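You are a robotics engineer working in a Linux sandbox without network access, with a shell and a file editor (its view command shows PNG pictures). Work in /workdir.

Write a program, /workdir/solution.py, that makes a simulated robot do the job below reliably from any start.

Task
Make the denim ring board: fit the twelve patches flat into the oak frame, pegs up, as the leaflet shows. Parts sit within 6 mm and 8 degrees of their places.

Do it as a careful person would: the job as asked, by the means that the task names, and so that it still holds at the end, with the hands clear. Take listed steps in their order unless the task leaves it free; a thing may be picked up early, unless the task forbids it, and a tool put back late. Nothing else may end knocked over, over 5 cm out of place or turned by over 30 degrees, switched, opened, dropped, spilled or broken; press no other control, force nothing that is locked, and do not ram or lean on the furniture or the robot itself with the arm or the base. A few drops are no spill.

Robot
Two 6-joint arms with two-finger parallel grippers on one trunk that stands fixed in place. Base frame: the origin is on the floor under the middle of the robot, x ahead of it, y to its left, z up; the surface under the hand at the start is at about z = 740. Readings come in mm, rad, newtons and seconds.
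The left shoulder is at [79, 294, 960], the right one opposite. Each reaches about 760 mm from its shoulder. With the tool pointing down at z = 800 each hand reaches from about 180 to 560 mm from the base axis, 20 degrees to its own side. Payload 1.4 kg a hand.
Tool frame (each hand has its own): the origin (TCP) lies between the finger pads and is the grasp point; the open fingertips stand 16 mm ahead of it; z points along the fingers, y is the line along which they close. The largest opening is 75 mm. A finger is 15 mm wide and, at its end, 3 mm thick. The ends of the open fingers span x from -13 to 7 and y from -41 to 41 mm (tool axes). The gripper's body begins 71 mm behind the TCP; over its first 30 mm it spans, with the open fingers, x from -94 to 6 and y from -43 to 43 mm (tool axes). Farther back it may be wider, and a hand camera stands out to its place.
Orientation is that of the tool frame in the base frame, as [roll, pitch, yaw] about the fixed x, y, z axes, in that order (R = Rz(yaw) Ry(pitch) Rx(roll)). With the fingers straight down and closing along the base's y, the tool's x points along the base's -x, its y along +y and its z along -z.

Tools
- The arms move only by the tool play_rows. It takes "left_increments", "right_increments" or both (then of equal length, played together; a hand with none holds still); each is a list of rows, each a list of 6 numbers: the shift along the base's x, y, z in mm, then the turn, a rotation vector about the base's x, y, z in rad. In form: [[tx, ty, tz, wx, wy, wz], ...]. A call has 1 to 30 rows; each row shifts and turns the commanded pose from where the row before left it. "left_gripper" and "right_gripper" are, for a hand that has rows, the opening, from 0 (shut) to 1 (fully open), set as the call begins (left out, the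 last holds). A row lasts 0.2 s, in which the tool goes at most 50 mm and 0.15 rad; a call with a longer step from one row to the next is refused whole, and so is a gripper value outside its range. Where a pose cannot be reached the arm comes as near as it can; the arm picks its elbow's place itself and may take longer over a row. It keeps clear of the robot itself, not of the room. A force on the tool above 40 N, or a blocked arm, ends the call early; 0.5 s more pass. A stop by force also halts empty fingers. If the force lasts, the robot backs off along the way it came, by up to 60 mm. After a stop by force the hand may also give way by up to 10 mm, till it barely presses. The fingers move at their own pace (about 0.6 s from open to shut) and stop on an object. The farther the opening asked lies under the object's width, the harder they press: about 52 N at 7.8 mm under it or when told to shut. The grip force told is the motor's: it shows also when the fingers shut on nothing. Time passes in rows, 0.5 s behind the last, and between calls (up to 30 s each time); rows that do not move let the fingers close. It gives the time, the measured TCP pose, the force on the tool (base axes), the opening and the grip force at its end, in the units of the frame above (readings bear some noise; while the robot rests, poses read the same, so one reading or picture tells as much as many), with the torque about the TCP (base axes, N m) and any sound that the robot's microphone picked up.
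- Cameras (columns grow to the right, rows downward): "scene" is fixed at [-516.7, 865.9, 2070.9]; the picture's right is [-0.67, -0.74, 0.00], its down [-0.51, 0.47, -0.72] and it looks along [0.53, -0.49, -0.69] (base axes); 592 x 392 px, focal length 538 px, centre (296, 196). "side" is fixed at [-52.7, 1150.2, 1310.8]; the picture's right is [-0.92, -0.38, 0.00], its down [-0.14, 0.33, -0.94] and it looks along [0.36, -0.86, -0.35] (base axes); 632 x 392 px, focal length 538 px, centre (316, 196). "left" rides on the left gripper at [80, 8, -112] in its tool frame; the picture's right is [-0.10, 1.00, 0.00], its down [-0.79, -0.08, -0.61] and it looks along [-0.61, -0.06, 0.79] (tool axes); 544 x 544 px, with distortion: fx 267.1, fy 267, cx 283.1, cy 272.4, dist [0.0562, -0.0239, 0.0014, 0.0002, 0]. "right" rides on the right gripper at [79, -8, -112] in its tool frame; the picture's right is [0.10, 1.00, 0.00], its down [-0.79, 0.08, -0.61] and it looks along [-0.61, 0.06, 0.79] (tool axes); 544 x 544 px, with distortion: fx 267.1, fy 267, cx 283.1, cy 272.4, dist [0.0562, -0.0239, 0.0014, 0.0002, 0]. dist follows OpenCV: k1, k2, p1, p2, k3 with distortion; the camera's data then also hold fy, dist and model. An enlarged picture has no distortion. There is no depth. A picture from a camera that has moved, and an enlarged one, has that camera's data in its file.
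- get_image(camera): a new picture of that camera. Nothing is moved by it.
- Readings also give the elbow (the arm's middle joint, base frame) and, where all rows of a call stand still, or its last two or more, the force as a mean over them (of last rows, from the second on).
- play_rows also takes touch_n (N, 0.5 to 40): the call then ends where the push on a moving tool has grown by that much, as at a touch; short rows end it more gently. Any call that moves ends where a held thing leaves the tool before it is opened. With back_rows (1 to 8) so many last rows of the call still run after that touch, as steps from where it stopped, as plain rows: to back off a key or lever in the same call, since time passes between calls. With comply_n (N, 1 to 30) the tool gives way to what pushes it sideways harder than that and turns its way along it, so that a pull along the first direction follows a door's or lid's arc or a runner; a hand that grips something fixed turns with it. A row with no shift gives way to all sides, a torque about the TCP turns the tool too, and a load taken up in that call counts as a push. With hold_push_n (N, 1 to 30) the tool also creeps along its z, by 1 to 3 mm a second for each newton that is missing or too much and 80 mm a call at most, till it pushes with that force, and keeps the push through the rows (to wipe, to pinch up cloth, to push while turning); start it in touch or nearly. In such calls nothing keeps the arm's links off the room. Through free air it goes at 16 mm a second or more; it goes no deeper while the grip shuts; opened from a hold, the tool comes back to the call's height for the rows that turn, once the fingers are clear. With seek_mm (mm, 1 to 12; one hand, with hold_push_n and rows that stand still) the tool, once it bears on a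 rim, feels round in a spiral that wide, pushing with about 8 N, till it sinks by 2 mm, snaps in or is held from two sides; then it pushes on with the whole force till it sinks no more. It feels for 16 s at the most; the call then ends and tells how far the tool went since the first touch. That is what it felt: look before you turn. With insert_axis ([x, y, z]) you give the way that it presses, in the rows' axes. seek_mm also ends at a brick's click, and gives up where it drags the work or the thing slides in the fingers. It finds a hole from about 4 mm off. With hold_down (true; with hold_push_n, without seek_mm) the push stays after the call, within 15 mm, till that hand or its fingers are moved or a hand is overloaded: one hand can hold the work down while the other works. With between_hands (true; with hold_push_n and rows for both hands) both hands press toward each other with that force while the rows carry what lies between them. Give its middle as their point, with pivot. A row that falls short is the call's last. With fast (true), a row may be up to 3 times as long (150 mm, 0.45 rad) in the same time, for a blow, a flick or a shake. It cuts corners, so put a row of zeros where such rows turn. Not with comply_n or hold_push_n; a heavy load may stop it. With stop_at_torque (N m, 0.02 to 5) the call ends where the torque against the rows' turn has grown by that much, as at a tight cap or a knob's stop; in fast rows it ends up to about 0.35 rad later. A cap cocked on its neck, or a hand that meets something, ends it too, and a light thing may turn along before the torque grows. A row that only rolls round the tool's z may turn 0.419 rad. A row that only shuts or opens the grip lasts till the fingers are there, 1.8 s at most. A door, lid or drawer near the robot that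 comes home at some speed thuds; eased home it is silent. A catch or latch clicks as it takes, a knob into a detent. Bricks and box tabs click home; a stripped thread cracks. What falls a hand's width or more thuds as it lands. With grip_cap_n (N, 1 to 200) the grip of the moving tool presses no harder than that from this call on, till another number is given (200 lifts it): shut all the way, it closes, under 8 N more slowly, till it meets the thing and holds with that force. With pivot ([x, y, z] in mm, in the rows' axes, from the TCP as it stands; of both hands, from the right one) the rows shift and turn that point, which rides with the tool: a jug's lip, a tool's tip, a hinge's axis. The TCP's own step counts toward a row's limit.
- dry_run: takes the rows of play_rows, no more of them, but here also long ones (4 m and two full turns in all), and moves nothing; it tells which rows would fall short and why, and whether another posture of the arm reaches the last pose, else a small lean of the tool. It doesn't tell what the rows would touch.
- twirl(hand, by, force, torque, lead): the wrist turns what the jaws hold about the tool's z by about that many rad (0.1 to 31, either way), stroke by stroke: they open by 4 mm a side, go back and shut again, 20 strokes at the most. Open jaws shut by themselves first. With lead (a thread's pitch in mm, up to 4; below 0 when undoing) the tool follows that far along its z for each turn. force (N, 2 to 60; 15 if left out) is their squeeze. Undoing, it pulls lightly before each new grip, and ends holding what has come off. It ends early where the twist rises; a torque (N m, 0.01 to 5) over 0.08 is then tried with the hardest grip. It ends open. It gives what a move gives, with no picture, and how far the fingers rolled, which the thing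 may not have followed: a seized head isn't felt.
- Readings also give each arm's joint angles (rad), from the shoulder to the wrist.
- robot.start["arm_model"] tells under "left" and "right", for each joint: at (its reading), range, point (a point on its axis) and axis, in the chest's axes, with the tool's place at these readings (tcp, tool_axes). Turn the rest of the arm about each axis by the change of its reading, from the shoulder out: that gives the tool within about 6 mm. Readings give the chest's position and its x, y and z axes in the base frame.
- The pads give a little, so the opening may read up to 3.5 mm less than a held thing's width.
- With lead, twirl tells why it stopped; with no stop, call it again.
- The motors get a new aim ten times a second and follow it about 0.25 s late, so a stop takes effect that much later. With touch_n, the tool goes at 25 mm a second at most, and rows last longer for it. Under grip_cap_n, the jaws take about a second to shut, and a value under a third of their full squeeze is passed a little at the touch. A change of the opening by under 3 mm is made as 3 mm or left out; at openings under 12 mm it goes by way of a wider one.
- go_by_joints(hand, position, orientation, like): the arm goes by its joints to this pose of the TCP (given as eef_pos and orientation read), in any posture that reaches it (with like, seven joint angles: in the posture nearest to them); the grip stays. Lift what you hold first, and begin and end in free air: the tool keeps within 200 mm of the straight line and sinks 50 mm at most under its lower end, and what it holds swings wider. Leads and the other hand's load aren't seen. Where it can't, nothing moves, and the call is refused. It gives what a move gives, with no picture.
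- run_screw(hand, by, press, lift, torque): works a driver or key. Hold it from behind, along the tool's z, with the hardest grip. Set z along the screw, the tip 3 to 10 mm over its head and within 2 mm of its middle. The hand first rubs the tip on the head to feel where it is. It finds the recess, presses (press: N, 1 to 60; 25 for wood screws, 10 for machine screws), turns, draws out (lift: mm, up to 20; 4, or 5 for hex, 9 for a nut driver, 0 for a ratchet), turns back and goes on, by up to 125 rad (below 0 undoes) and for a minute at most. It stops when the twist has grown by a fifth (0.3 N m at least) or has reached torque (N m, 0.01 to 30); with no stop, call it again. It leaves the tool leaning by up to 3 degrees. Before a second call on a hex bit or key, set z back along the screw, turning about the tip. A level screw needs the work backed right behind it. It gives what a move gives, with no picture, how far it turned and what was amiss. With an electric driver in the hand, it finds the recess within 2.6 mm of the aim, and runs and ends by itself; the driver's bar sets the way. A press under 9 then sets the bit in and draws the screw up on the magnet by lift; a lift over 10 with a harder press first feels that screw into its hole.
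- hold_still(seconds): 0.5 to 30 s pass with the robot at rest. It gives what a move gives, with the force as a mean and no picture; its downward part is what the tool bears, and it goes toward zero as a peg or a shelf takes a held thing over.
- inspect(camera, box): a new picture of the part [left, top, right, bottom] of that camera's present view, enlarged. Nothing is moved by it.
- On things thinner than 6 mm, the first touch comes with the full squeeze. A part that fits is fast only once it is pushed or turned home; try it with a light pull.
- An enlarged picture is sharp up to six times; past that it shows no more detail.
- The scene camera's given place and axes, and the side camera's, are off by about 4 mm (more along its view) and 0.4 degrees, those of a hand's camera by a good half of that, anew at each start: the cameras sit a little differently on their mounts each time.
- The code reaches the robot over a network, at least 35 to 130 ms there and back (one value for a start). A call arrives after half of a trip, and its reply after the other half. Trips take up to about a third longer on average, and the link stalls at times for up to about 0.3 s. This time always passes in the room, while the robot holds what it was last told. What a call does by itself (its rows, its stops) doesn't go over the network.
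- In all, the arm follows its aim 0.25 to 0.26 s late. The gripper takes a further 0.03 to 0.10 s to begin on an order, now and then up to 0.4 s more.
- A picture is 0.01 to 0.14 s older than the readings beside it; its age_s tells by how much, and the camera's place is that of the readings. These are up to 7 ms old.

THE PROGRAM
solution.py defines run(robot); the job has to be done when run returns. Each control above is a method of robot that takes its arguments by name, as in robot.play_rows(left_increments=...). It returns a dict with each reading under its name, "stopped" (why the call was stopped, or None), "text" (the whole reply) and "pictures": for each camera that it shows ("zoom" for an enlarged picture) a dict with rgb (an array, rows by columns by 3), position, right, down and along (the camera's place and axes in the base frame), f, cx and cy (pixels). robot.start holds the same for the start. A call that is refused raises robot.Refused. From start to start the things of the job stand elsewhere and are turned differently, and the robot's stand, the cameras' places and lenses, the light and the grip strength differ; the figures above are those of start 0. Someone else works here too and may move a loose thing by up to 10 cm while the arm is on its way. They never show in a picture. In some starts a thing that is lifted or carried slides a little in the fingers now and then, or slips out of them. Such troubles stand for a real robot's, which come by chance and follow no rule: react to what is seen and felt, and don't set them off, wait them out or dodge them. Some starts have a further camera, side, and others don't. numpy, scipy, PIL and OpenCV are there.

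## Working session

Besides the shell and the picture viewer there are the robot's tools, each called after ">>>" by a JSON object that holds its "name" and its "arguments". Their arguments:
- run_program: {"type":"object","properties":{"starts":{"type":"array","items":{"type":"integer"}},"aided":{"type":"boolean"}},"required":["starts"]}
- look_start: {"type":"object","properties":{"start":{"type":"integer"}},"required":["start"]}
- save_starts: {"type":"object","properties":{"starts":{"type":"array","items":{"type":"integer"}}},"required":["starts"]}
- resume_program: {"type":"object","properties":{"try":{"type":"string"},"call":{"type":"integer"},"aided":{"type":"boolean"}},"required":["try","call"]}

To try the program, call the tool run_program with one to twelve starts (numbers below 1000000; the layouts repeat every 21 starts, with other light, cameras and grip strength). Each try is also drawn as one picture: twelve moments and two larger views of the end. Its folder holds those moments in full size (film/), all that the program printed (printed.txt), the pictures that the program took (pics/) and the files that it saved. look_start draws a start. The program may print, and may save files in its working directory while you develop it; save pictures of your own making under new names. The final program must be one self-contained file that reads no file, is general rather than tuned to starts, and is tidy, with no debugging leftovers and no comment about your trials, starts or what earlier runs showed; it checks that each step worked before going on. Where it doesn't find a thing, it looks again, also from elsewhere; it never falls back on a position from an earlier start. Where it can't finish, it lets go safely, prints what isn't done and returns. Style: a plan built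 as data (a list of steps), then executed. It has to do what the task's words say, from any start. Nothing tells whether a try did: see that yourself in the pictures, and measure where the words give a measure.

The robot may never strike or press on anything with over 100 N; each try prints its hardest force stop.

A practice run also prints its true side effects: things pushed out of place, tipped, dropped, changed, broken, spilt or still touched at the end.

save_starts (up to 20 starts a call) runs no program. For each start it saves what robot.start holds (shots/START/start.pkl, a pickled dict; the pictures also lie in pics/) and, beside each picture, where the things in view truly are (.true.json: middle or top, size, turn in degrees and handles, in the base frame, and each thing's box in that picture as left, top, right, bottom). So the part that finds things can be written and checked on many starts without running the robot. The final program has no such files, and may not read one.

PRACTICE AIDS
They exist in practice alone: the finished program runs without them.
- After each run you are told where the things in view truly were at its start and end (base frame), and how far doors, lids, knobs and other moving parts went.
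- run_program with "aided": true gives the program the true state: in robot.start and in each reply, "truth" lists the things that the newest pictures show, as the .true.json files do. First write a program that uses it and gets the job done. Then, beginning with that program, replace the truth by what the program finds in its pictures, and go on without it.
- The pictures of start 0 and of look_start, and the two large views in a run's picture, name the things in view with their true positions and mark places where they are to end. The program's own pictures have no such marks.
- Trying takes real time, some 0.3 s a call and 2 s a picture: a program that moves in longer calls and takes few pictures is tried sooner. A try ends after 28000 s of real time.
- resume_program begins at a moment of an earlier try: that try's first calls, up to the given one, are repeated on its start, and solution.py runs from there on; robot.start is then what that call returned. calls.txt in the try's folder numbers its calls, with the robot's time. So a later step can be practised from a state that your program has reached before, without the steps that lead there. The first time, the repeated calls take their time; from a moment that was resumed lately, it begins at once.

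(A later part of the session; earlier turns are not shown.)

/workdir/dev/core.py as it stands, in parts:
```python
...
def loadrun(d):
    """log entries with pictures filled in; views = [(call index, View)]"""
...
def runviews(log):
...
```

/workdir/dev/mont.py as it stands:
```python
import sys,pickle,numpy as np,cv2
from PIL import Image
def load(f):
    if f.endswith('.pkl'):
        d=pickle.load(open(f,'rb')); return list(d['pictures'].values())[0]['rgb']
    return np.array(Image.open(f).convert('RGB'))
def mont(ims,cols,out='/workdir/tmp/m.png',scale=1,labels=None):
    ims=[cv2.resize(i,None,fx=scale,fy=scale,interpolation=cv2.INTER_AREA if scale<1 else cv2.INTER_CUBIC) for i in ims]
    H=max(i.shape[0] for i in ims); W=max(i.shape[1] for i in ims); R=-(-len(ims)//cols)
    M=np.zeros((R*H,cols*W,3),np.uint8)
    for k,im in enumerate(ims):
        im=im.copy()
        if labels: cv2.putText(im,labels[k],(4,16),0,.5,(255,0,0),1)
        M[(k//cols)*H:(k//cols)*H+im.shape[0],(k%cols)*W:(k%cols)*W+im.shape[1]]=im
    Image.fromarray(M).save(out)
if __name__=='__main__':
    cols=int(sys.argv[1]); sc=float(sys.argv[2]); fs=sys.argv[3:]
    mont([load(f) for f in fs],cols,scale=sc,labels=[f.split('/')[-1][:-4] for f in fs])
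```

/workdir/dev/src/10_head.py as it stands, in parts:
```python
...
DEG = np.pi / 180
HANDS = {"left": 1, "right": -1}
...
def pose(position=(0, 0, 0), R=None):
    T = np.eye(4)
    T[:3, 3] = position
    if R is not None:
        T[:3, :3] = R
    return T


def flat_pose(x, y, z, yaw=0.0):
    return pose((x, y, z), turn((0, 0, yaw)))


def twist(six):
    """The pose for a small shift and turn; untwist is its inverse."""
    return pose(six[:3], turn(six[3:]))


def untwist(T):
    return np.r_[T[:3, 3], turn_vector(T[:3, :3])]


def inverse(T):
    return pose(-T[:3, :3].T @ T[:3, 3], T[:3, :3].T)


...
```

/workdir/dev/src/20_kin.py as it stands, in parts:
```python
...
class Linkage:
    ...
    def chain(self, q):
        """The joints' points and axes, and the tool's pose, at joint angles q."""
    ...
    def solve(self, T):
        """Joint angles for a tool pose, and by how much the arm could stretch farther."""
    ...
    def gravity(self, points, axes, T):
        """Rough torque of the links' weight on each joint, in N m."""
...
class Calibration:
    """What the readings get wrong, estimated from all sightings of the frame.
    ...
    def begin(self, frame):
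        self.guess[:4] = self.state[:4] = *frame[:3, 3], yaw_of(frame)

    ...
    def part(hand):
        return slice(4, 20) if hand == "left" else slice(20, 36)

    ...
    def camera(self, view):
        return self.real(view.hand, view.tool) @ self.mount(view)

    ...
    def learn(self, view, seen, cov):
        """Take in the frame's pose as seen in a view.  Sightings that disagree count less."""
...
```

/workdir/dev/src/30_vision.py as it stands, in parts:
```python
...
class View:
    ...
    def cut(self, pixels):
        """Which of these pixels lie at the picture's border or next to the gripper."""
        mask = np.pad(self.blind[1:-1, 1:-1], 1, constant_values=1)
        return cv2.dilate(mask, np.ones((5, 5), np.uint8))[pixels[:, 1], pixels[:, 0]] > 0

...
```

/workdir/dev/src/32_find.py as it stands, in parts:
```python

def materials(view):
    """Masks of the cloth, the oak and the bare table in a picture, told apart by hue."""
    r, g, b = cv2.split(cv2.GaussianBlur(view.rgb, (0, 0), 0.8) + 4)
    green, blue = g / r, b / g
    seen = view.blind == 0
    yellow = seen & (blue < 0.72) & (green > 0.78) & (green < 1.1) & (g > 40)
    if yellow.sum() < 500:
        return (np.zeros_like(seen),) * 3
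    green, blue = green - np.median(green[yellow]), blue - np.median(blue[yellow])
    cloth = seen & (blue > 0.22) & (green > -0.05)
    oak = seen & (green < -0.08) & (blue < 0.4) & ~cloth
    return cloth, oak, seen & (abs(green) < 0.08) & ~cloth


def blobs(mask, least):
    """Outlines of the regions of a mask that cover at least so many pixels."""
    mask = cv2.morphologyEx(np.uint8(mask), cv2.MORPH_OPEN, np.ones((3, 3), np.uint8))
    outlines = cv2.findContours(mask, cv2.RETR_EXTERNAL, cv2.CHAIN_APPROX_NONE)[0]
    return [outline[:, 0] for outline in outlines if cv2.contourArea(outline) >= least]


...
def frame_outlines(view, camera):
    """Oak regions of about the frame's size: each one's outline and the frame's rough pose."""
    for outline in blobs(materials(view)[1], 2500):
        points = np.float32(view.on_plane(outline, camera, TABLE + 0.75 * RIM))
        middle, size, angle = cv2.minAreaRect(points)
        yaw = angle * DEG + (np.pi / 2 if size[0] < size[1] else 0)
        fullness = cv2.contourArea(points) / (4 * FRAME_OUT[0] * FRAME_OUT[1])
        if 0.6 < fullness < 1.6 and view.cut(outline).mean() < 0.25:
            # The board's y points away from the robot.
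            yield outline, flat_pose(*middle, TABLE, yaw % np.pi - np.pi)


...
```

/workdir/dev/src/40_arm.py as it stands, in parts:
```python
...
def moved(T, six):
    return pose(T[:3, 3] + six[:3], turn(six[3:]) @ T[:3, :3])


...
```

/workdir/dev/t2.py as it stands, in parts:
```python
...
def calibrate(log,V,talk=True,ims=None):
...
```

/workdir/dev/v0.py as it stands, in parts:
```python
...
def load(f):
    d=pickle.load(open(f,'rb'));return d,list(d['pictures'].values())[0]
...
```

View /workdir/tmp/m.png

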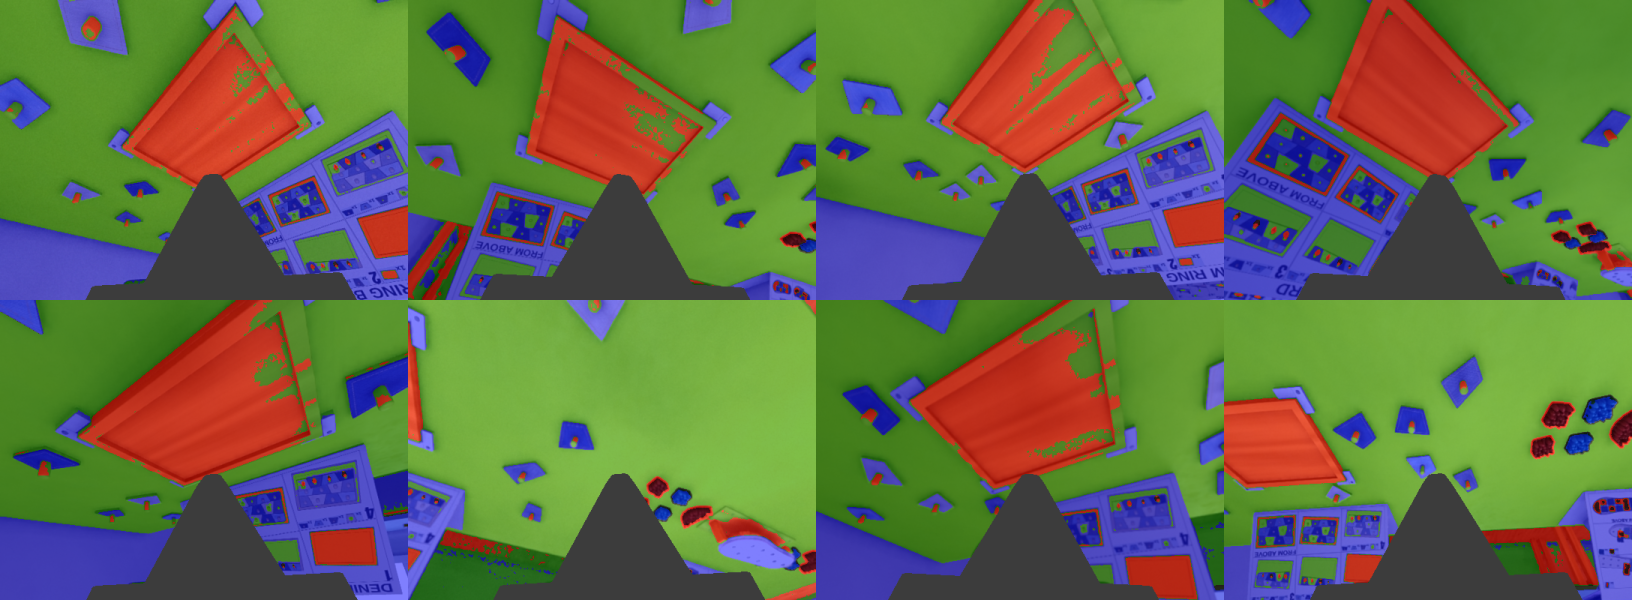

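```bash
cd /workdir/dev && cat > t3.py <<'E'
from core import *
import sys
for st in (2,7,9,10,13,14):
    V=runviews(loadrun(f'007_start{st}'))
    for v in (V[6],V[17],V[2]):
        r,g,b=cv2.split(cv2.GaussianBlur(v.rgb,(0,0),.8)[:260]+4);hue=(r-g)/np.maximum(r-b,1);sat=(r-b)/r
        ok=sat>.3;H=np.histogram(hue[ok],np.arange(-.2,.85,.05))[0]
        print(st,v.hand[0],' '.join('%4d'%(x//100) if x>50 else '   .' for x in H),'sat',np.percentile(sat[ok&(hue<.3)],[1,50,99]),np.percentile(sat[ok&(hue>.35)],[1,50]) if (ok&(hue>.35)).any() else '')
print('    ',' '.join('%4d'%x for x in np.arange(-20,80,5)))
E
python3 t3.py
```

```text
2 l    .    .    .    .    .    .    .    .  350  553   11   10   64  294    3    .    .    .    .    . sat [0.41 0.51 0.56] [0.33 0.5 ]
2 r    .    .    .    .    .    .    .    .    .  216  618   44   24  122  220    3    .    .    .    . sat [0.5  0.52 0.56] [0.32 0.51]
2 l    .    .    .    .    .    .    .    .  947  162    6    6   68   94    .    .    .    .    .    . sat [0.41 0.49 0.55] [0.36 0.52]
7 l    .    .    .    .    .    .    .   15  767   55    9   35  284   42    .    .    .    .    .    . sat [0.37 0.51 0.57] [0.32 0.5 ]
7 r    .    .    .    .    .    .    .    .    .  824   74   17   53  302   14    .    .    .    .    . sat [0.46 0.53 0.59] [0.34 0.51]
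7 l    .    .    .    .    .    0    1   26 1124   11    5   19  105    3    1    0    0    0    0    0 sat [0.4  0.48 0.5 ] [0.39 0.52]
9 l    .    .    .    .    .    .    .    .    2  750   98   10   31  276   41    0    .    .    .    . sat [0.45 0.52 0.57] [0.32 0.51]
9 r    .    .    .    .    .    .    .  437  329   20    7   12  145  229    2    .    .    .    .    . sat [0.37 0.44 0.52] [0.32 0.43]
9 l    .    .    .    .    .    .    0    1   71 1076   13    5   22  114    1    0    0    0    0    . sat [0.44 0.49 0.53] [0.35 0.54]
10 l    .    .    .    .    .    .    .    .  799  109   10    8   91  208   20    0    .    .    .    . sat [0.37 0.46 0.53] [0.33 0.46]
10 r    .    .    .    .    .    .    .  674  197   17    7   47  199   78    2    .    .    .    .    . sat [0.35 0.44 0.52] [0.34 0.42]
10 l    .    .    .   34  101   84   66   69  715   53    6    6  113   41    0    0    0    .    0    0 sat [0.34 0.43 0.49] [0.36 0.48]
13 l    .    .    .    .    .    .    .    0  731  102   17   36  243   70    .    .    .    .    .    . sat [0.39 0.52 0.56] [0.33 0.51]
13 r    .    .    .    .    .    .    .    .  506  373   18   14  186  162    .    .    .    .    .    . sat [0.41 0.51 0.56] [0.38 0.5 ]
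13 l    .    .    .    1   66  134  146  155  672   18    5   11   69    6    0    0    0    0    0    0 sat [0.41 0.48 0.53] [0.38 0.54]
14 l    .    .    .    .    .    .    .    .  623  172   15   27  285   91    .    .    .    .    .    . sat [0.38 0.51 0.56] [0.32 0.5 ]
14 r    .    .    .    .    .    .    .   32  780   95   13   12  188  162    0    .    .    .    .    . sat [0.39 0.47 0.55] [0.37 0.46]
14 l    .    .    .    .    .    0    1   72 1029   12    4   11  136   10    0    0    0    0    0    0 sat [0.38 0.46 0.52] [0.38 0.52]
      -20  -15  -10   -5    0    5   10   15   20   25   30   35   40   45   50   55   60   65   70   75
```

```bash
cd /workdir/dev && python3 - <<'E'
s=open('src/32_find.py').read()
a=s.index('def materials');b=s.index('def blobs')
s=s[:a]+'''def materials(view):
    """Masks of the cloth, the oak and the bare table in a picture, told apart by hue."""
    r, g, b = cv2.split(cv2.GaussianBlur(view.rgb, (0, 0), 0.8) + 4)
    hue, tint = (r - g) / np.maximum(r - b, 1), (r - b) / r
    seen = view.blind == 0
    yellow = seen & (tint > 0.3) & (hue > 0.1) & (hue < 0.34)
    table_hue, table_tint = (np.median(hue[yellow]), np.median(tint[yellow])) if yellow.sum() > 5000 else (0.23, 0.5)
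    warm = seen & (tint > 0.6 * table_tint)
    return seen & ~warm, warm & (hue > table_hue + 0.11), warm & (hue <= table_hue + 0.11)


'''+s[b:]
s=s.replace('''        if 0.6 < fullness < 1.6 and view.cut(outline).mean() < 0.25:''','''        if 0.6 < fullness < 1.6 and max(size) < 360 and view.cut(outline).mean() < 0.25 and middle[0] < 850:''')
open('src/32_find.py','w').write(s)
E
python3 t2.py 2 7 9 10 13 14
```

```text
--- 2
rough [(2, np.float64(0.0), array([525.,  68.])), (4, np.float64(0.12), array([507.,  72.])), (5, np.float64(0.22), array([503.,  99.]))]
left dq [-0.    0.21 -0.39  0.24  1.82 -1.9 ] cam [ 0.63 -0.62  1.17] share [0.9  0.89 0.9  0.97 0.83 0.   0.   0.98 0.93 0.94 0.93]
  mm [25.8  2.8  2.3  2.1  0.2  0.   0.   2.7  0.3  1.   0.8] chi [1. 1. 2. 2. 0. 0. 0. 4. 1. 1. 1.]
right dq [-0.73  0.48 -0.76  0.76 -1.34  1.92] cam [1.42 1.01 2.46] share [0.96 0.95 0.93 0.83 0.85 0.   0.   0.96 0.97 0.96 0.96]
  mm [8.  4.5 2.1 0.6 0.7 0.  0.  1.8 0.3 1.5 1.1] chi [3. 4. 2. 4. 1. 0. 0. 8. 3. 1. 2.]
frame [511.37  82.57 739.97] -90.07307773809907
2.6378307342529297
--- 7
rough [(4, np.float64(0.06), array([ 481., -110.]))]
left dq [ 0.09  0.17 -0.69 -2.02  0.88  2.4 ] cam [ 1.77 -0.36 -0.03] share [0.99 0.89 0.95 0.96 0.93 0.   0.   0.   0.99 0.98 0.97]
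  mm [32.9  6.1  2.   4.1  1.2  0.   0.   0.   3.   0.8  0.8] chi [2. 1. 1. 6. 1. 0. 0. 0. 3. 1. 1.]
right dq [-0.53  0.07  0.03 -0.72  1.63  3.65] cam [2.24 1.94 1.71] share [0.95 0.9  0.95 0.84 0.83 0.   0.   0.96 0.94 0.95 0.96]
  mm [12.6  4.9  1.5  2.   1.9  0.   0.   1.   0.4  1.1  0.4] chi [3. 3. 1. 2. 2. 0. 0. 3. 0. 1. 3.]
frame [ 517.62 -126.03  740.08] -90.82982516654097
2.692460060119629
--- 9
rough [(2, np.float64(0.09), array([537., -31.])), (4, np.float64(0.16), array([523., -34.]))]
left dq [-0.04  0.08 -0.14  0.74  1.69 -2.46] cam [0.75 0.25 0.77] share [0.95 0.89 0.97 0.96 0.86 0.   0.   0.97 0.93 0.95 0.99]
  mm [31.7  4.2  2.1  2.5  0.6  0.   0.   5.9  1.4  0.3  1.2] chi [2. 2. 1. 5. 1. 0. 0. 8. 3. 0. 2.]
right dq [ 2.19 -0.85  0.04 -4.43 -0.92 -1.6 ] cam [ 1.17  2.42 -1.45] share [0.97 0.95 0.95 0.82 0.81 0.   0.   0.96 0.98 0.95 0.97]
  mm [14.8  4.9  6.2  8.9  0.5  0.   0.   4.6  1.4  2.2  2.7] chi [11. 10.  9. 20.  0.  0.  0. 14.  2.  3.  5.]
frame [519.22  -2.92 739.43] -87.85828964417252
2.6500210762023926
--- 10
rough [(2, np.float64(0.02), array([524.,  18.])), (4, np.float64(0.16), array([521.,  11.]))]
left dq [ 0.03  0.18 -0.41  1.54  1.42  0.71] cam [-1.33 -1.86 -2.53] share [0.87 0.88 0.94 0.93 0.84 0.   0.   0.96 0.92 0.89 0.88]
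  mm [15.8  6.1  3.9  1.6  2.3  0.   0.   4.   0.8  0.2  1.4] chi [2. 4. 3. 1. 3. 0. 0. 6. 1. 0. 2.]
right dq [-0.15  0.46 -0.32  2.13  1.14  1.46] cam [0.98 0.91 1.16] share [0.96 0.92 0.94 0.   0.   0.   0.   0.96 0.91 0.96 0.97]
  mm [4.2 3.5 2.8 0.  0.  0.  0.  1.5 1.  0.3 1.7] chi [5. 3. 2. 0. 0. 0. 0. 4. 3. 0. 2.]
frame [506.5  28.2 739.6] -90.20645003263482
2.522603750228882
--- 13
rough [(2, np.float64(0.08), array([587., -75.])), (3, np.float64(0.15), array([583., -88.]))]
left dq [-0.06  0.13 -0.26  1.82  0.55 -1.97] cam [0.47 0.78 3.31] share [0.98 0.9  0.97 0.95 0.92 0.   0.   0.98 0.97 0.96 0.  ]
  mm [32.1  5.1  3.2  3.1  0.8  0.   0.   4.9  0.7  0.1  0. ] chi [2. 2. 3. 3. 0. 0. 0. 4. 1. 0. 0.]
right dq [-0.91  0.64 -0.41  3.69 -1.18  1.81] cam [1.46 1.78 6.1 ] share [0.98 0.96 0.98 0.83 0.   0.   0.   0.97 0.96 0.97 0.98]
  mm [ 5.2 11.3  6.3  6.5  0.   0.   0.   1.1  1.8  1.4  2.5] chi [ 6. 12.  6.  8.  0.  0.  0.  5.  3.  2.  5.]
frame [551.6  -70.41 740.14] -90.3624701408717
2.640035390853882
--- 14
rough [(2, np.float64(0.21), array([458., -53.])), (4, np.float64(0.07), array([473., -34.]))]
left dq [ 0.03 -0.18 -0.25 -5.97  0.28  0.21] cam [-4.61  1.37  1.32] share [0.96 0.   0.93 0.96 0.   0.   0.   0.98 0.99 0.98 0.99]
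  mm [52.1  0.   5.   7.7  0.   0.   0.   1.8  3.1  2.4  1.5] chi [10.  0.  6. 18.  0.  0.  0.  4.  4.  3.  2.]
right dq [-1.82 -0.04 -0.06  0.78  2.38  1.96] cam [1.43 4.1  1.97] share [0.96 0.95 0.95 0.83 0.81 0.   0.   0.96 0.96 0.98 1.  ]
  mm [21.1  5.   2.2  2.9  0.5  0.   0.   1.5  0.4  0.3  1.1] chi [10.  3.  1.  2.  0.  0.  0.  2.  1.  0.  1.]
frame [518.58 -90.81 739.67] -92.69414225230851
2.3850860595703125
```

```bash
cd /workdir/dev && cat > t4.py <<'E'
from t2 import *
FR={2:(510,80),7:(510,-120),9:(510,-20),10:(510,30),13:(560,-70),14:(510,-70)}
S={}
for st in FR:
    log=loadrun(f'007_start{st}');V=runviews(log);cal=calibrate(log,V,False);S[st]=(cal.linkages,cal.sightings)
pickle.dump(S,open('../tmp/sight.pk','wb'))
E
python3 t4.py; cat > t5.py <<'E'
from core import *
import __main__;__main__.Linkage=Linkage;__main__.Sighting=Sighting
FR={2:(510,80),7:(510,-120),9:(510,-20),10:(510,30),13:(560,-70),14:(510,-70)}
S=pickle.load(open('../tmp/sight.pk','rb'))
def go(spread,fixed,talk):
    for st,(L,sg) in S.items():
        cal=Calibration(L);cal.begin(flat_pose(*FR[st],740,-np.pi/2));cal.spread[4:]=np.r_[spread,spread]
        if fixed: cal.spread[:4]=.1,.1,.1,.0005
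        for s in sg: cal.learn(*s)
        for h in HANDS:
            o=cal.state[cal.part(h)];M=np.array([untwist(inverse(cal.frame)@cal.camera(v)@T) for v,T,c in sg if v.hand==h])
            if talk: print(st,h[0],'dq',o[:6]/DEG,'sag',o[6:10]/DEG,'cam',o[10:13].round(1),o[13:]/DEG,'rms',np.sqrt((M**2).mean(0))/[1,1,1,DEG,DEG,DEG])
        if not fixed: print(st,'frame err',cal.state[:3]-[*FR[st],740],round(cal.state[3]/DEG+90,2))
if __name__=='__main__':
    go(np.r_[np.array([1,1,1,4,4,4,.05,.1,.6,1])*DEG,[3]*3,[.3*DEG]*3],True,True)
    go(np.r_[np.array([.3,.5,.5,3,3,3,.03,.08,.4,.8])*DEG,[2.5]*3,[.3*DEG]*3],False,False)
E
sed -i 's/^S={}/import __main__\nS={}/' t4.py; python3 t5.py
```

```text
2 l dq [ 0.79 -0.1  -0.31  0.25  1.83 -1.34] sag [ 0.03 -0.01  0.27 -0.02] cam [-0.4 -1.   1.9] [0.07 0.02 0.04] rms [1.29 0.44 1.02 0.07 0.24 0.12]
2 r dq [-0.82  0.06 -0.33  0.64 -1.3   1.77] sag [ 0.04 -0.01  0.47 -0.29] cam [ 0.9 -0.1  1.9] [-0.11  0.04  0.02] rms [1.9  1.91 2.24 0.13 0.33 0.16]
7 l dq [ 0.51 -1.34  0.51 -1.92  0.89  3.21] sag [ 0.01  0.04  0.55 -0.13] cam [-1.3 -7.1 -1.8] [-0.22  0.19  0.15] rms [1.78 1.53 1.83 0.23 0.23 0.12]
7 r dq [ 0.54 -0.94  0.73 -0.81  1.74  3.88] sag [0.03 0.04 0.22 0.03] cam [1.9 0.1 1.3] [-0.08  0.11  0.06] rms [1.07 0.64 1.33 0.1  0.19 0.22]
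9 l dq [ 0.5   0.31 -0.46  0.75  1.68 -2.45] sag [ 0.03 -0.02  0.37 -0.15] cam [0.5 1.7 1.7] [ 0.14 -0.24 -0.18] rms [2.22 1.65 1.16 0.17 0.25 0.28]
9 r dq [ 1.38 -3.42  1.8  -4.32 -0.58 -0.4 ] sag [0.11 0.09 0.64 0.08] cam [ 1.2 -5.9 -6. ] [-0.23  0.01 -0.02] rms [3.91 1.33 3.08 0.38 0.26 0.31]
10 l dq [ 0.14  0.55 -0.67  1.52  1.4   0.41] sag [ 0.01 -0.02  0.4  -0.19] cam [-1.2 -0.7 -2.5] [ 0.04 -0.08 -0.04] rms [2.11 1.5  1.23 0.16 0.29 0.12]
10 r dq [-0.26  0.93 -0.83  2.27  1.12  1.18] sag [ 0.02 -0.04  0.15 -0.08] cam [1.5 3.  2.2] [0.09 0.19 0.12] rms [2.73 1.6  1.42 0.16 0.32 0.1 ]
13 l dq [-0.09  0.53 -0.82  1.78  0.56 -2.07] sag [ 0.05 -0.05  0.16 -0.24] cam [1.1 4.5 5.5] [ 0.23 -0.31 -0.25] rms [1.69 0.96 0.93 0.14 0.14 0.1 ]
13 r dq [-1.33  1.69 -1.25  3.75 -1.27  1.1 ] sag [ 0.01 -0.06 -0.19 -0.1 ] cam [1.7 6.4 7.7] [0.16 0.21 0.12] rms [3.84 2.75 1.83 0.32 0.19 0.27]
14 l dq [ 1.21 -2.95  2.02 -5.94  0.83  2.03] sag [0.06 0.1  0.44 0.22] cam [-4.  -8.6 -4.6] [-0.16 -0.12 -0.01] rms [5.11 1.43 4.29 0.42 0.28 0.19]
14 r dq [ 0.66  0.14 -0.24  0.83  2.35  1.79] sag [0.01 0.   0.01 0.1 ] cam [1.7 5.  2.2] [ 0.16 -0.   -0.04] rms [0.93 0.68 0.88 0.08 0.13 0.1 ]
2 frame err [ 0.67  4.23 -0.06] 0.1
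7 frame err [ 7.81 -4.1   0.08] -0.64
9 frame err [ 9.71 11.97 -0.74] 1.62
10 frame err [-3.55 -0.75 -0.31] -0.11
13 frame err [-8.81  1.09  0.37] -0.21
14 frame err [  8.6  -14.46  -0.31] -2.1
```

```bash
cd /workdir/dev && cat > t6.py <<'E'
from t5 import *
from scipy.optimize import least_squares
def model(L,v,p):
    q,_=L.solve(v.tool);load=L.gravity(*L.chain(q))[1:5]
    T=L.chain(q+p[:6]+np.r_[0,p[6:10]*load,0])[2]@inverse(L.chain(q)[2])@v.tool
    B=pose(L.base);T=B@twist(p[22:28])@inverse(B)@T
    T=moved(T,p[28:34])
    return T@twist(p[16:22])@inverse(v.tool)@v.read@twist(p[10:16])
def fit(sp,name,talk=True):
    tot=0;print('==',name)
    for st,(L,sg) in S.items():
        for h in HANDS:
            F=flat_pose(*FR[st],740,-np.pi/2);G=[x for x in sg if x[0].hand==h];use=sp>0
            def full(z): p=np.zeros(34);p[use]=z*sp[use];return p
            def miss(z): return np.array([untwist(inverse(F)@model(L[h],v,full(z))@T) for v,T,c in G])
            r=least_squares(lambda z:np.r_[(miss(z)/[1,1,1,.003,.003,.003]).ravel(),z],np.zeros(use.sum()));p=full(r.x);tot+=r.cost*2
            if talk: print(st,h[0],'dq',(p[:6]/DEG).round(1),'cam',p[10:13].round(1),'|',*[f'{p[a:a+3].round(1)} {(p[a+3:a+6]/DEG).round(1)}' for a in(16,22,28) if use[a:a+6].any()],'rms',(np.sqrt((miss(r.x)**2).mean(0))/[1,1,1,DEG,DEG,DEG]).round(1))
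    print('total',round(tot))
base=np.r_[np.array([1,1,1,3,3,3,.03,.08,.4,.8])*DEG,[2.5]*3,[.3*DEG]*3,np.zeros(18)]
if __name__=='__main__':
    fit(base,'base',False)
    for a,n in((22,'arm base'),(28,'world about tcp'),(16,'tool')):
        sp=base.copy();sp[a:a+6]=[10]*3+[4*DEG]*3;fit(sp,n,a==16)
E
python3 t6.py
```

```text
== base
total 1637
== arm base
total 491
== world about tcp
total 496
== tool
2 l dq [ 0.6  0.2 -0.5  0.2  1.6 -0.5] cam [-0. -0.  0.] | [-0.2 -0.6  0.7] [-0.2  0.   1. ] rms [1.1 0.5 0.8 0.1 0.2 0.1]
2 r dq [-1.  -0.  -0.3  0.4 -1.7  0.7] cam [0.1 0.1 0. ] | [-2.   1.7 -1. ] [ 0.2 -0.1  1. ] rms [1.8 1.4 1.4 0.2 0.3 0.2]
7 l dq [ 0.3 -1.5  0.4 -1.9  0.5  1.1] cam [-0.1 -0.3 -0.1] | [ 4.9 -1.6  1.5] [-0.5 -0.3 -1.8] rms [1.3 1.4 1.2 0.2 0.2 0.1]
7 r dq [ 0.4 -0.8  0.7 -0.7  1.5  1.5] cam [0.2 0.1 0. ] | [-1.2  4.  -0.4] [ 0.  -0.2  2.2] rms [0.9 0.5 1.  0.1 0.2 0.2]
9 l dq [ 0.3  0.6 -0.6  0.5  1.6 -0.9] cam [0.  0.1 0. ] | [-1.3  0.2 -0.9] [0.4 0.3 1.6] rms [2.1 1.4 0.8 0.2 0.3 0.3]
9 r dq [ 1.1 -3.5  1.9 -4.1 -1.1 -0.2] cam [ 0.1 -0.2 -0.3] | [ 6.1  0.5 -1.8] [ 0.5 -0.3 -0.5] rms [3.3 1.8 2.7 0.3 0.3 0.3]
10 l dq [ 0.1  0.6 -0.7  1.1  1.4  0.2] cam [-0.1  0.  -0.2] | [ 2.4 -1.3 -3.3] [ 0.2  0.1 -0.2] rms [2.1 1.2 0.9 0.1 0.3 0.1]
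10 r dq [-0.2  0.9 -0.8  2.1  1.3  0.6] cam [0.2 0.3 0.1] | [-3.6  2.8 -1.8] [-0.5  0.   0.7] rms [2.6 1.  1.  0.2 0.3 0.2]
13 l dq [-0.3  0.7 -0.8  1.7  0.5 -0.8] cam [0.  0.3 0.3] | [-6.6 -0.6  1.6] [0.5 0.1 1.4] rms [1.5 0.8 0.9 0.1 0.1 0.1]
13 r dq [-0.9  1.3 -1.2  3.7 -0.8  0.6] cam [0.  0.4 0.5] | [-9.4  1.4  2.3] [-0.8  0.   1. ] rms [3.6 2.1 1.6 0.2 0.2 0.3]
14 l dq [ 0.6 -2.5  1.7 -5.6 -0.   0.7] cam [-0.4 -0.4 -0.5] | [ 9.5 -4.8 -2.2] [-0.5 -0.5 -0.7] rms [4.7 2.2 2.8 0.2 0.3 0.2]
14 r dq [ 0.7  0.1 -0.3  0.8  2.3  0.7] cam [0.1 0.3 0.1] | [-4.5  2.3 -1.1] [0.1 0.2 1. ] rms [1.  0.4 0.7 0.1 0.1 0.1]
total 1543
```

```bash
cd /workdir/dev && cat > t7.py <<'E'
from t6 import *
sp=base.copy();sp[22:25]=20;fit(sp,'shift only',True)
sp=base.copy();sp[25:28]=4*DEG;fit(sp,'base turn only',False)
sp=base.copy();sp[31:34]=4*DEG;fit(sp,'tcp turn only',False)
sp=base.copy();sp[22:28]=[20]*3+[2*DEG]*3;fit(sp,'both',False)
sp=base.copy();sp[22:25]=20;sp[6:10]=0;fit(sp,'shift, no sag',False)
sp=base.copy();sp[22:25]=20;sp[:3]=.3*DEG;fit(sp,'shift, small dq123',False)
E
python3 t7.py
```

```text
== shift only
2 l dq [ 0.3 -0.2 -0.   0.1  1.7 -1.8] cam [-0.3 -0.8  0.3] | [ 0.1 -4.3  0.4] [0. 0. 0.] rms [0.8 0.3 0.8 0.1 0.2 0.1]
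2 r dq [-0.6 -0.1 -0.2  0.5 -1.7  2. ] cam [ 2.4 -0.6  1.3] | [ 3.8 -3.5  2.4] [0. 0. 0.] rms [1.3 1.  1.4 0.2 0.3 0.2]
7 l dq [-0.3 -0.7 -0.3 -2.1  0.6  2.4] cam [ 1.2 -0.7 -1.4] | [-10.5  -2.5  -1.7] [0. 0. 0.] rms [0.9 0.8 1.  0.2 0.2 0.1]
7 r dq [ 0.5 -0.5  0.6 -0.8  1.5  3.9] cam [2.5 0.6 1.1] | [-1.  -1.3  1.2] [0. 0. 0.] rms [1.  0.4 1.  0.1 0.2 0.2]
9 l dq [ 0.6 -0.3  0.1  0.6  1.6 -2.3] cam [-0.5 -1.  -0.4] | [ 6.5 -1.3  0.8] [0. 0. 0.] rms [1.1 1.2 1.  0.2 0.2 0.3]
9 r dq [ 0.2 -0.7  0.7 -5.3 -1.  -1.5] cam [ 0.1 -1.9 -0. ] | [-19.    0.5   9.2] [0. 0. 0.] rms [1.5 1.5 1.5 0.2 0.2 0.3]
10 l dq [ 0.6 -0.4  0.   1.2  1.4  0.9] cam [-2.2 -3.5 -3. ] | [6.8 1.7 2.3] [0. 0. 0.] rms [1.2 0.9 1.  0.2 0.3 0.1]
10 r dq [ 0.5  0.  -0.2  2.4  1.1  2. ] cam [ 2.7 -0.3 -0.3] | [10.8 -3.   0.5] [0. 0. 0.] rms [0.8 0.4 0.8 0.2 0.3 0.1]
13 l dq [ 0.   0.  -0.1  1.7  0.6 -1.9] cam [-0.2  0.7  3.9] | [ 6.6 -1.4  1.9] [0. 0. 0.] rms [0.7 0.4 0.8 0.1 0.1 0.1]
13 r dq [ 0.1 -0.3 -0.6  4.6 -1.1  2.5] cam [2.4 3.7 5. ] | [14.4 -7.4 -6.2] [0. 0. 0.] rms [1.9 1.8 1.  0.1 0.3 0.2]
14 l dq [-0.4 -0.2  0.1 -6.6  0.1  0.7] cam [-5.8 -1.1  0.8] | [-23.6   2.3   5.6] [0. 0. 0.] rms [0.7 1.3 1.2 0.2 0.2 0.2]
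14 r dq [ 0.8 -0.3  0.1  0.7  2.3  1.9] cam [1.3 2.4 2.3] | [3.2 0.5 2.1] [0. 0. 0.] rms [0.6 0.4 0.5 0.1 0.1 0.1]
total 818
== base turn only
total 1248
== tcp turn only
total 1198
== both
total 479
== shift, no sag
total 1003
== shift, small dq123
total 848
```

```bash
cd /workdir/dev && cat > t7.py <<'E'
from t5 import *
from scipy.optimize import least_squares
def model(L,v,p):
    q,_=L.solve(v.tool);load=L.gravity(*L.chain(q))[1:5];d=p[:6]+np.r_[0,p[6:10]*load,0];N=inverse(L.chain(q)[2])@v.tool
    T=L.chain(q+d)[2]@N;T[:3,3]=(L.chain(q+d+p[16:22])[2]@N)[:3,3]
    B=pose(L.base);T=B@twist(p[22:28])@inverse(B)@T
    T=moved(T,p[28:34])
    return T@inverse(v.tool)@v.read@twist(p[10:16])
def fit(sp,name,talk=True):
    tot=0;print('==',name)
    for st,(L,sg) in S.items():
        for h in HANDS:
            F=flat_pose(*FR[st],740,-np.pi/2);G=[x for x in sg if x[0].hand==h];use=sp>0
            def full(z): p=np.zeros(34);p[use]=z*sp[use];return p
            def miss(z): return np.array([untwist(inverse(F)@model(L[h],v,full(z))@T) for v,T,c in G])
            r=least_squares(lambda z:np.r_[(miss(z)/[1,1,1,.003,.003,.003]).ravel(),z],np.zeros(use.sum()));p=full(r.x);tot+=r.cost*2
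            if talk: print(st,h[0],'dq',(p[:6]/DEG).round(1),'cam',p[10:13].round(1),'|',(p[16:22]/DEG).round(1) if use[16:22].any() else '',*[f'{p[a:a+3].round(1)} {(p[a+3:a+6]/DEG).round(1)}' for a in(22,28) if use[a:a+6].any()],'rms',(np.sqrt((miss(r.x)**2).mean(0))/[1,1,1,DEG,DEG,DEG]).round(1))
    print('total',round(tot))
base=np.r_[np.array([1,1,1,3,3,3,.03,.08,.4,.8])*DEG,[2.5]*3,[.3*DEG]*3,np.zeros(18)]
if __name__=='__main__':
    sp=base.copy();sp[19:22]=4*DEG;fit(sp,'wrist pos',False)
    sp=base.copy();sp[19:22]=4*DEG;sp[25:28]=1*DEG;fit(sp,'wrist pos + turn',False)
    sp=base.copy();sp[22:28]=[20]*3+[1*DEG]*3;fit(sp,'both',True)
    sp=base.copy();sp[19:22]=4*DEG;sp[22:28]=[20]*3+[1*DEG]*3;fit(sp,'all',False)
E
python3 t7.py
```

```text
== wrist pos
total 1428
== wrist pos + turn
total 1041
== both
2 l dq [ 0.1  0.6 -0.2  0.1  1.4 -1.8] cam [ 0.4 -0.4  0.9] |  [-1.1 -3.9 -0.4] [ 0.2 -0.8 -0.1] rms [0.5 0.2 0.4 0.  0.1 0.1]
2 r dq [-0.3  1.  -0.3  0.5 -2.1  2.2] cam [1.2 0.1 2.6] |  [ 2.1 -4.6  0.6] [-0.2 -1.1 -0.3] rms [1.  0.7 0.3 0.1 0.1 0.1]
7 l dq [-0.1  0.3 -0.4 -2.2  0.5  2.6] cam [ 1.5 -0.5 -0.7] |  [-11.6  -1.2  -2.1] [-0.3 -0.9  0.1] rms [0.6 0.8 0.6 0.1 0.  0.1]
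7 r dq [ 0.2  0.4  0.3 -0.9  1.1  3.9] cam [1.9 1.1 1.8] |  [-2.5 -1.7  0.4] [-0.2 -1.   0.2] rms [0.7 0.5 0.5 0.  0.1 0.2]
9 l dq [ 0.3  0.6 -0.   0.6  1.3 -2.2] cam [ 0.3 -0.4  0.5] |  [ 5.  -0.3 -0.3] [ 0.  -0.9 -0.3] rms [0.9 1.  0.6 0.1 0.1 0.3]
9 r dq [ 0.1  0.2  0.6 -5.4 -1.2 -1.4] cam [-0.4 -1.7  1. ] |  [-20.5  -0.2   8.9] [ 0.  -0.9  0.1] rms [1.4 1.5 1.2 0.1 0.1 0.3]
10 l dq [ 0.3  0.7 -0.1  1.1  1.1  0.9] cam [-1.5 -2.8 -2.1] |  [5.2 2.5 1.6] [-0.  -1.1 -0.3] rms [0.8 0.8 0.4 0.1 0.2 0.1]
10 r dq [ 0.2  0.7 -0.2  2.2  0.8  2. ] cam [1.9 0.4 1.2] |  [ 8.9 -3.5 -0.2] [-0.  -0.9  0.2] rms [0.6 0.5 0.3 0.1 0.2 0.1]
13 l dq [ 0.1  0.4 -0.   1.7  0.4 -1.7] cam [0.2 0.9 4.3] |  [ 6.7 -0.3  1.2] [ 0.  -0.5 -0.1] rms [0.6 0.4 0.7 0.1 0.1 0.1]
13 r dq [ 0.1  0.5 -0.7  4.6 -1.4  2.5] cam [1.8 4.2 5.5] |  [13.3 -7.8 -7. ] [-0.1 -0.8  0.1] rms [1.7 1.9 0.6 0.1 0.2 0.2]
14 l dq [-0.3  0.   0.2 -6.6 -0.3  0.7] cam [-4.2 -0.9  2.1] |  [-25.1   1.4   5. ] [ 0.6 -0.5  0.3] rms [0.6 1.3 0.9 0.1 0.1 0.1]
14 r dq [0.4 0.2 0.  0.7 2.2 1.9] cam [1.2 2.7 2.7] |  [2.5 0.1 1.9] [ 0.1 -0.5  0.4] rms [0.5 0.4 0.5 0.1 0.1 0.1]
total 487
== all
total 457
```

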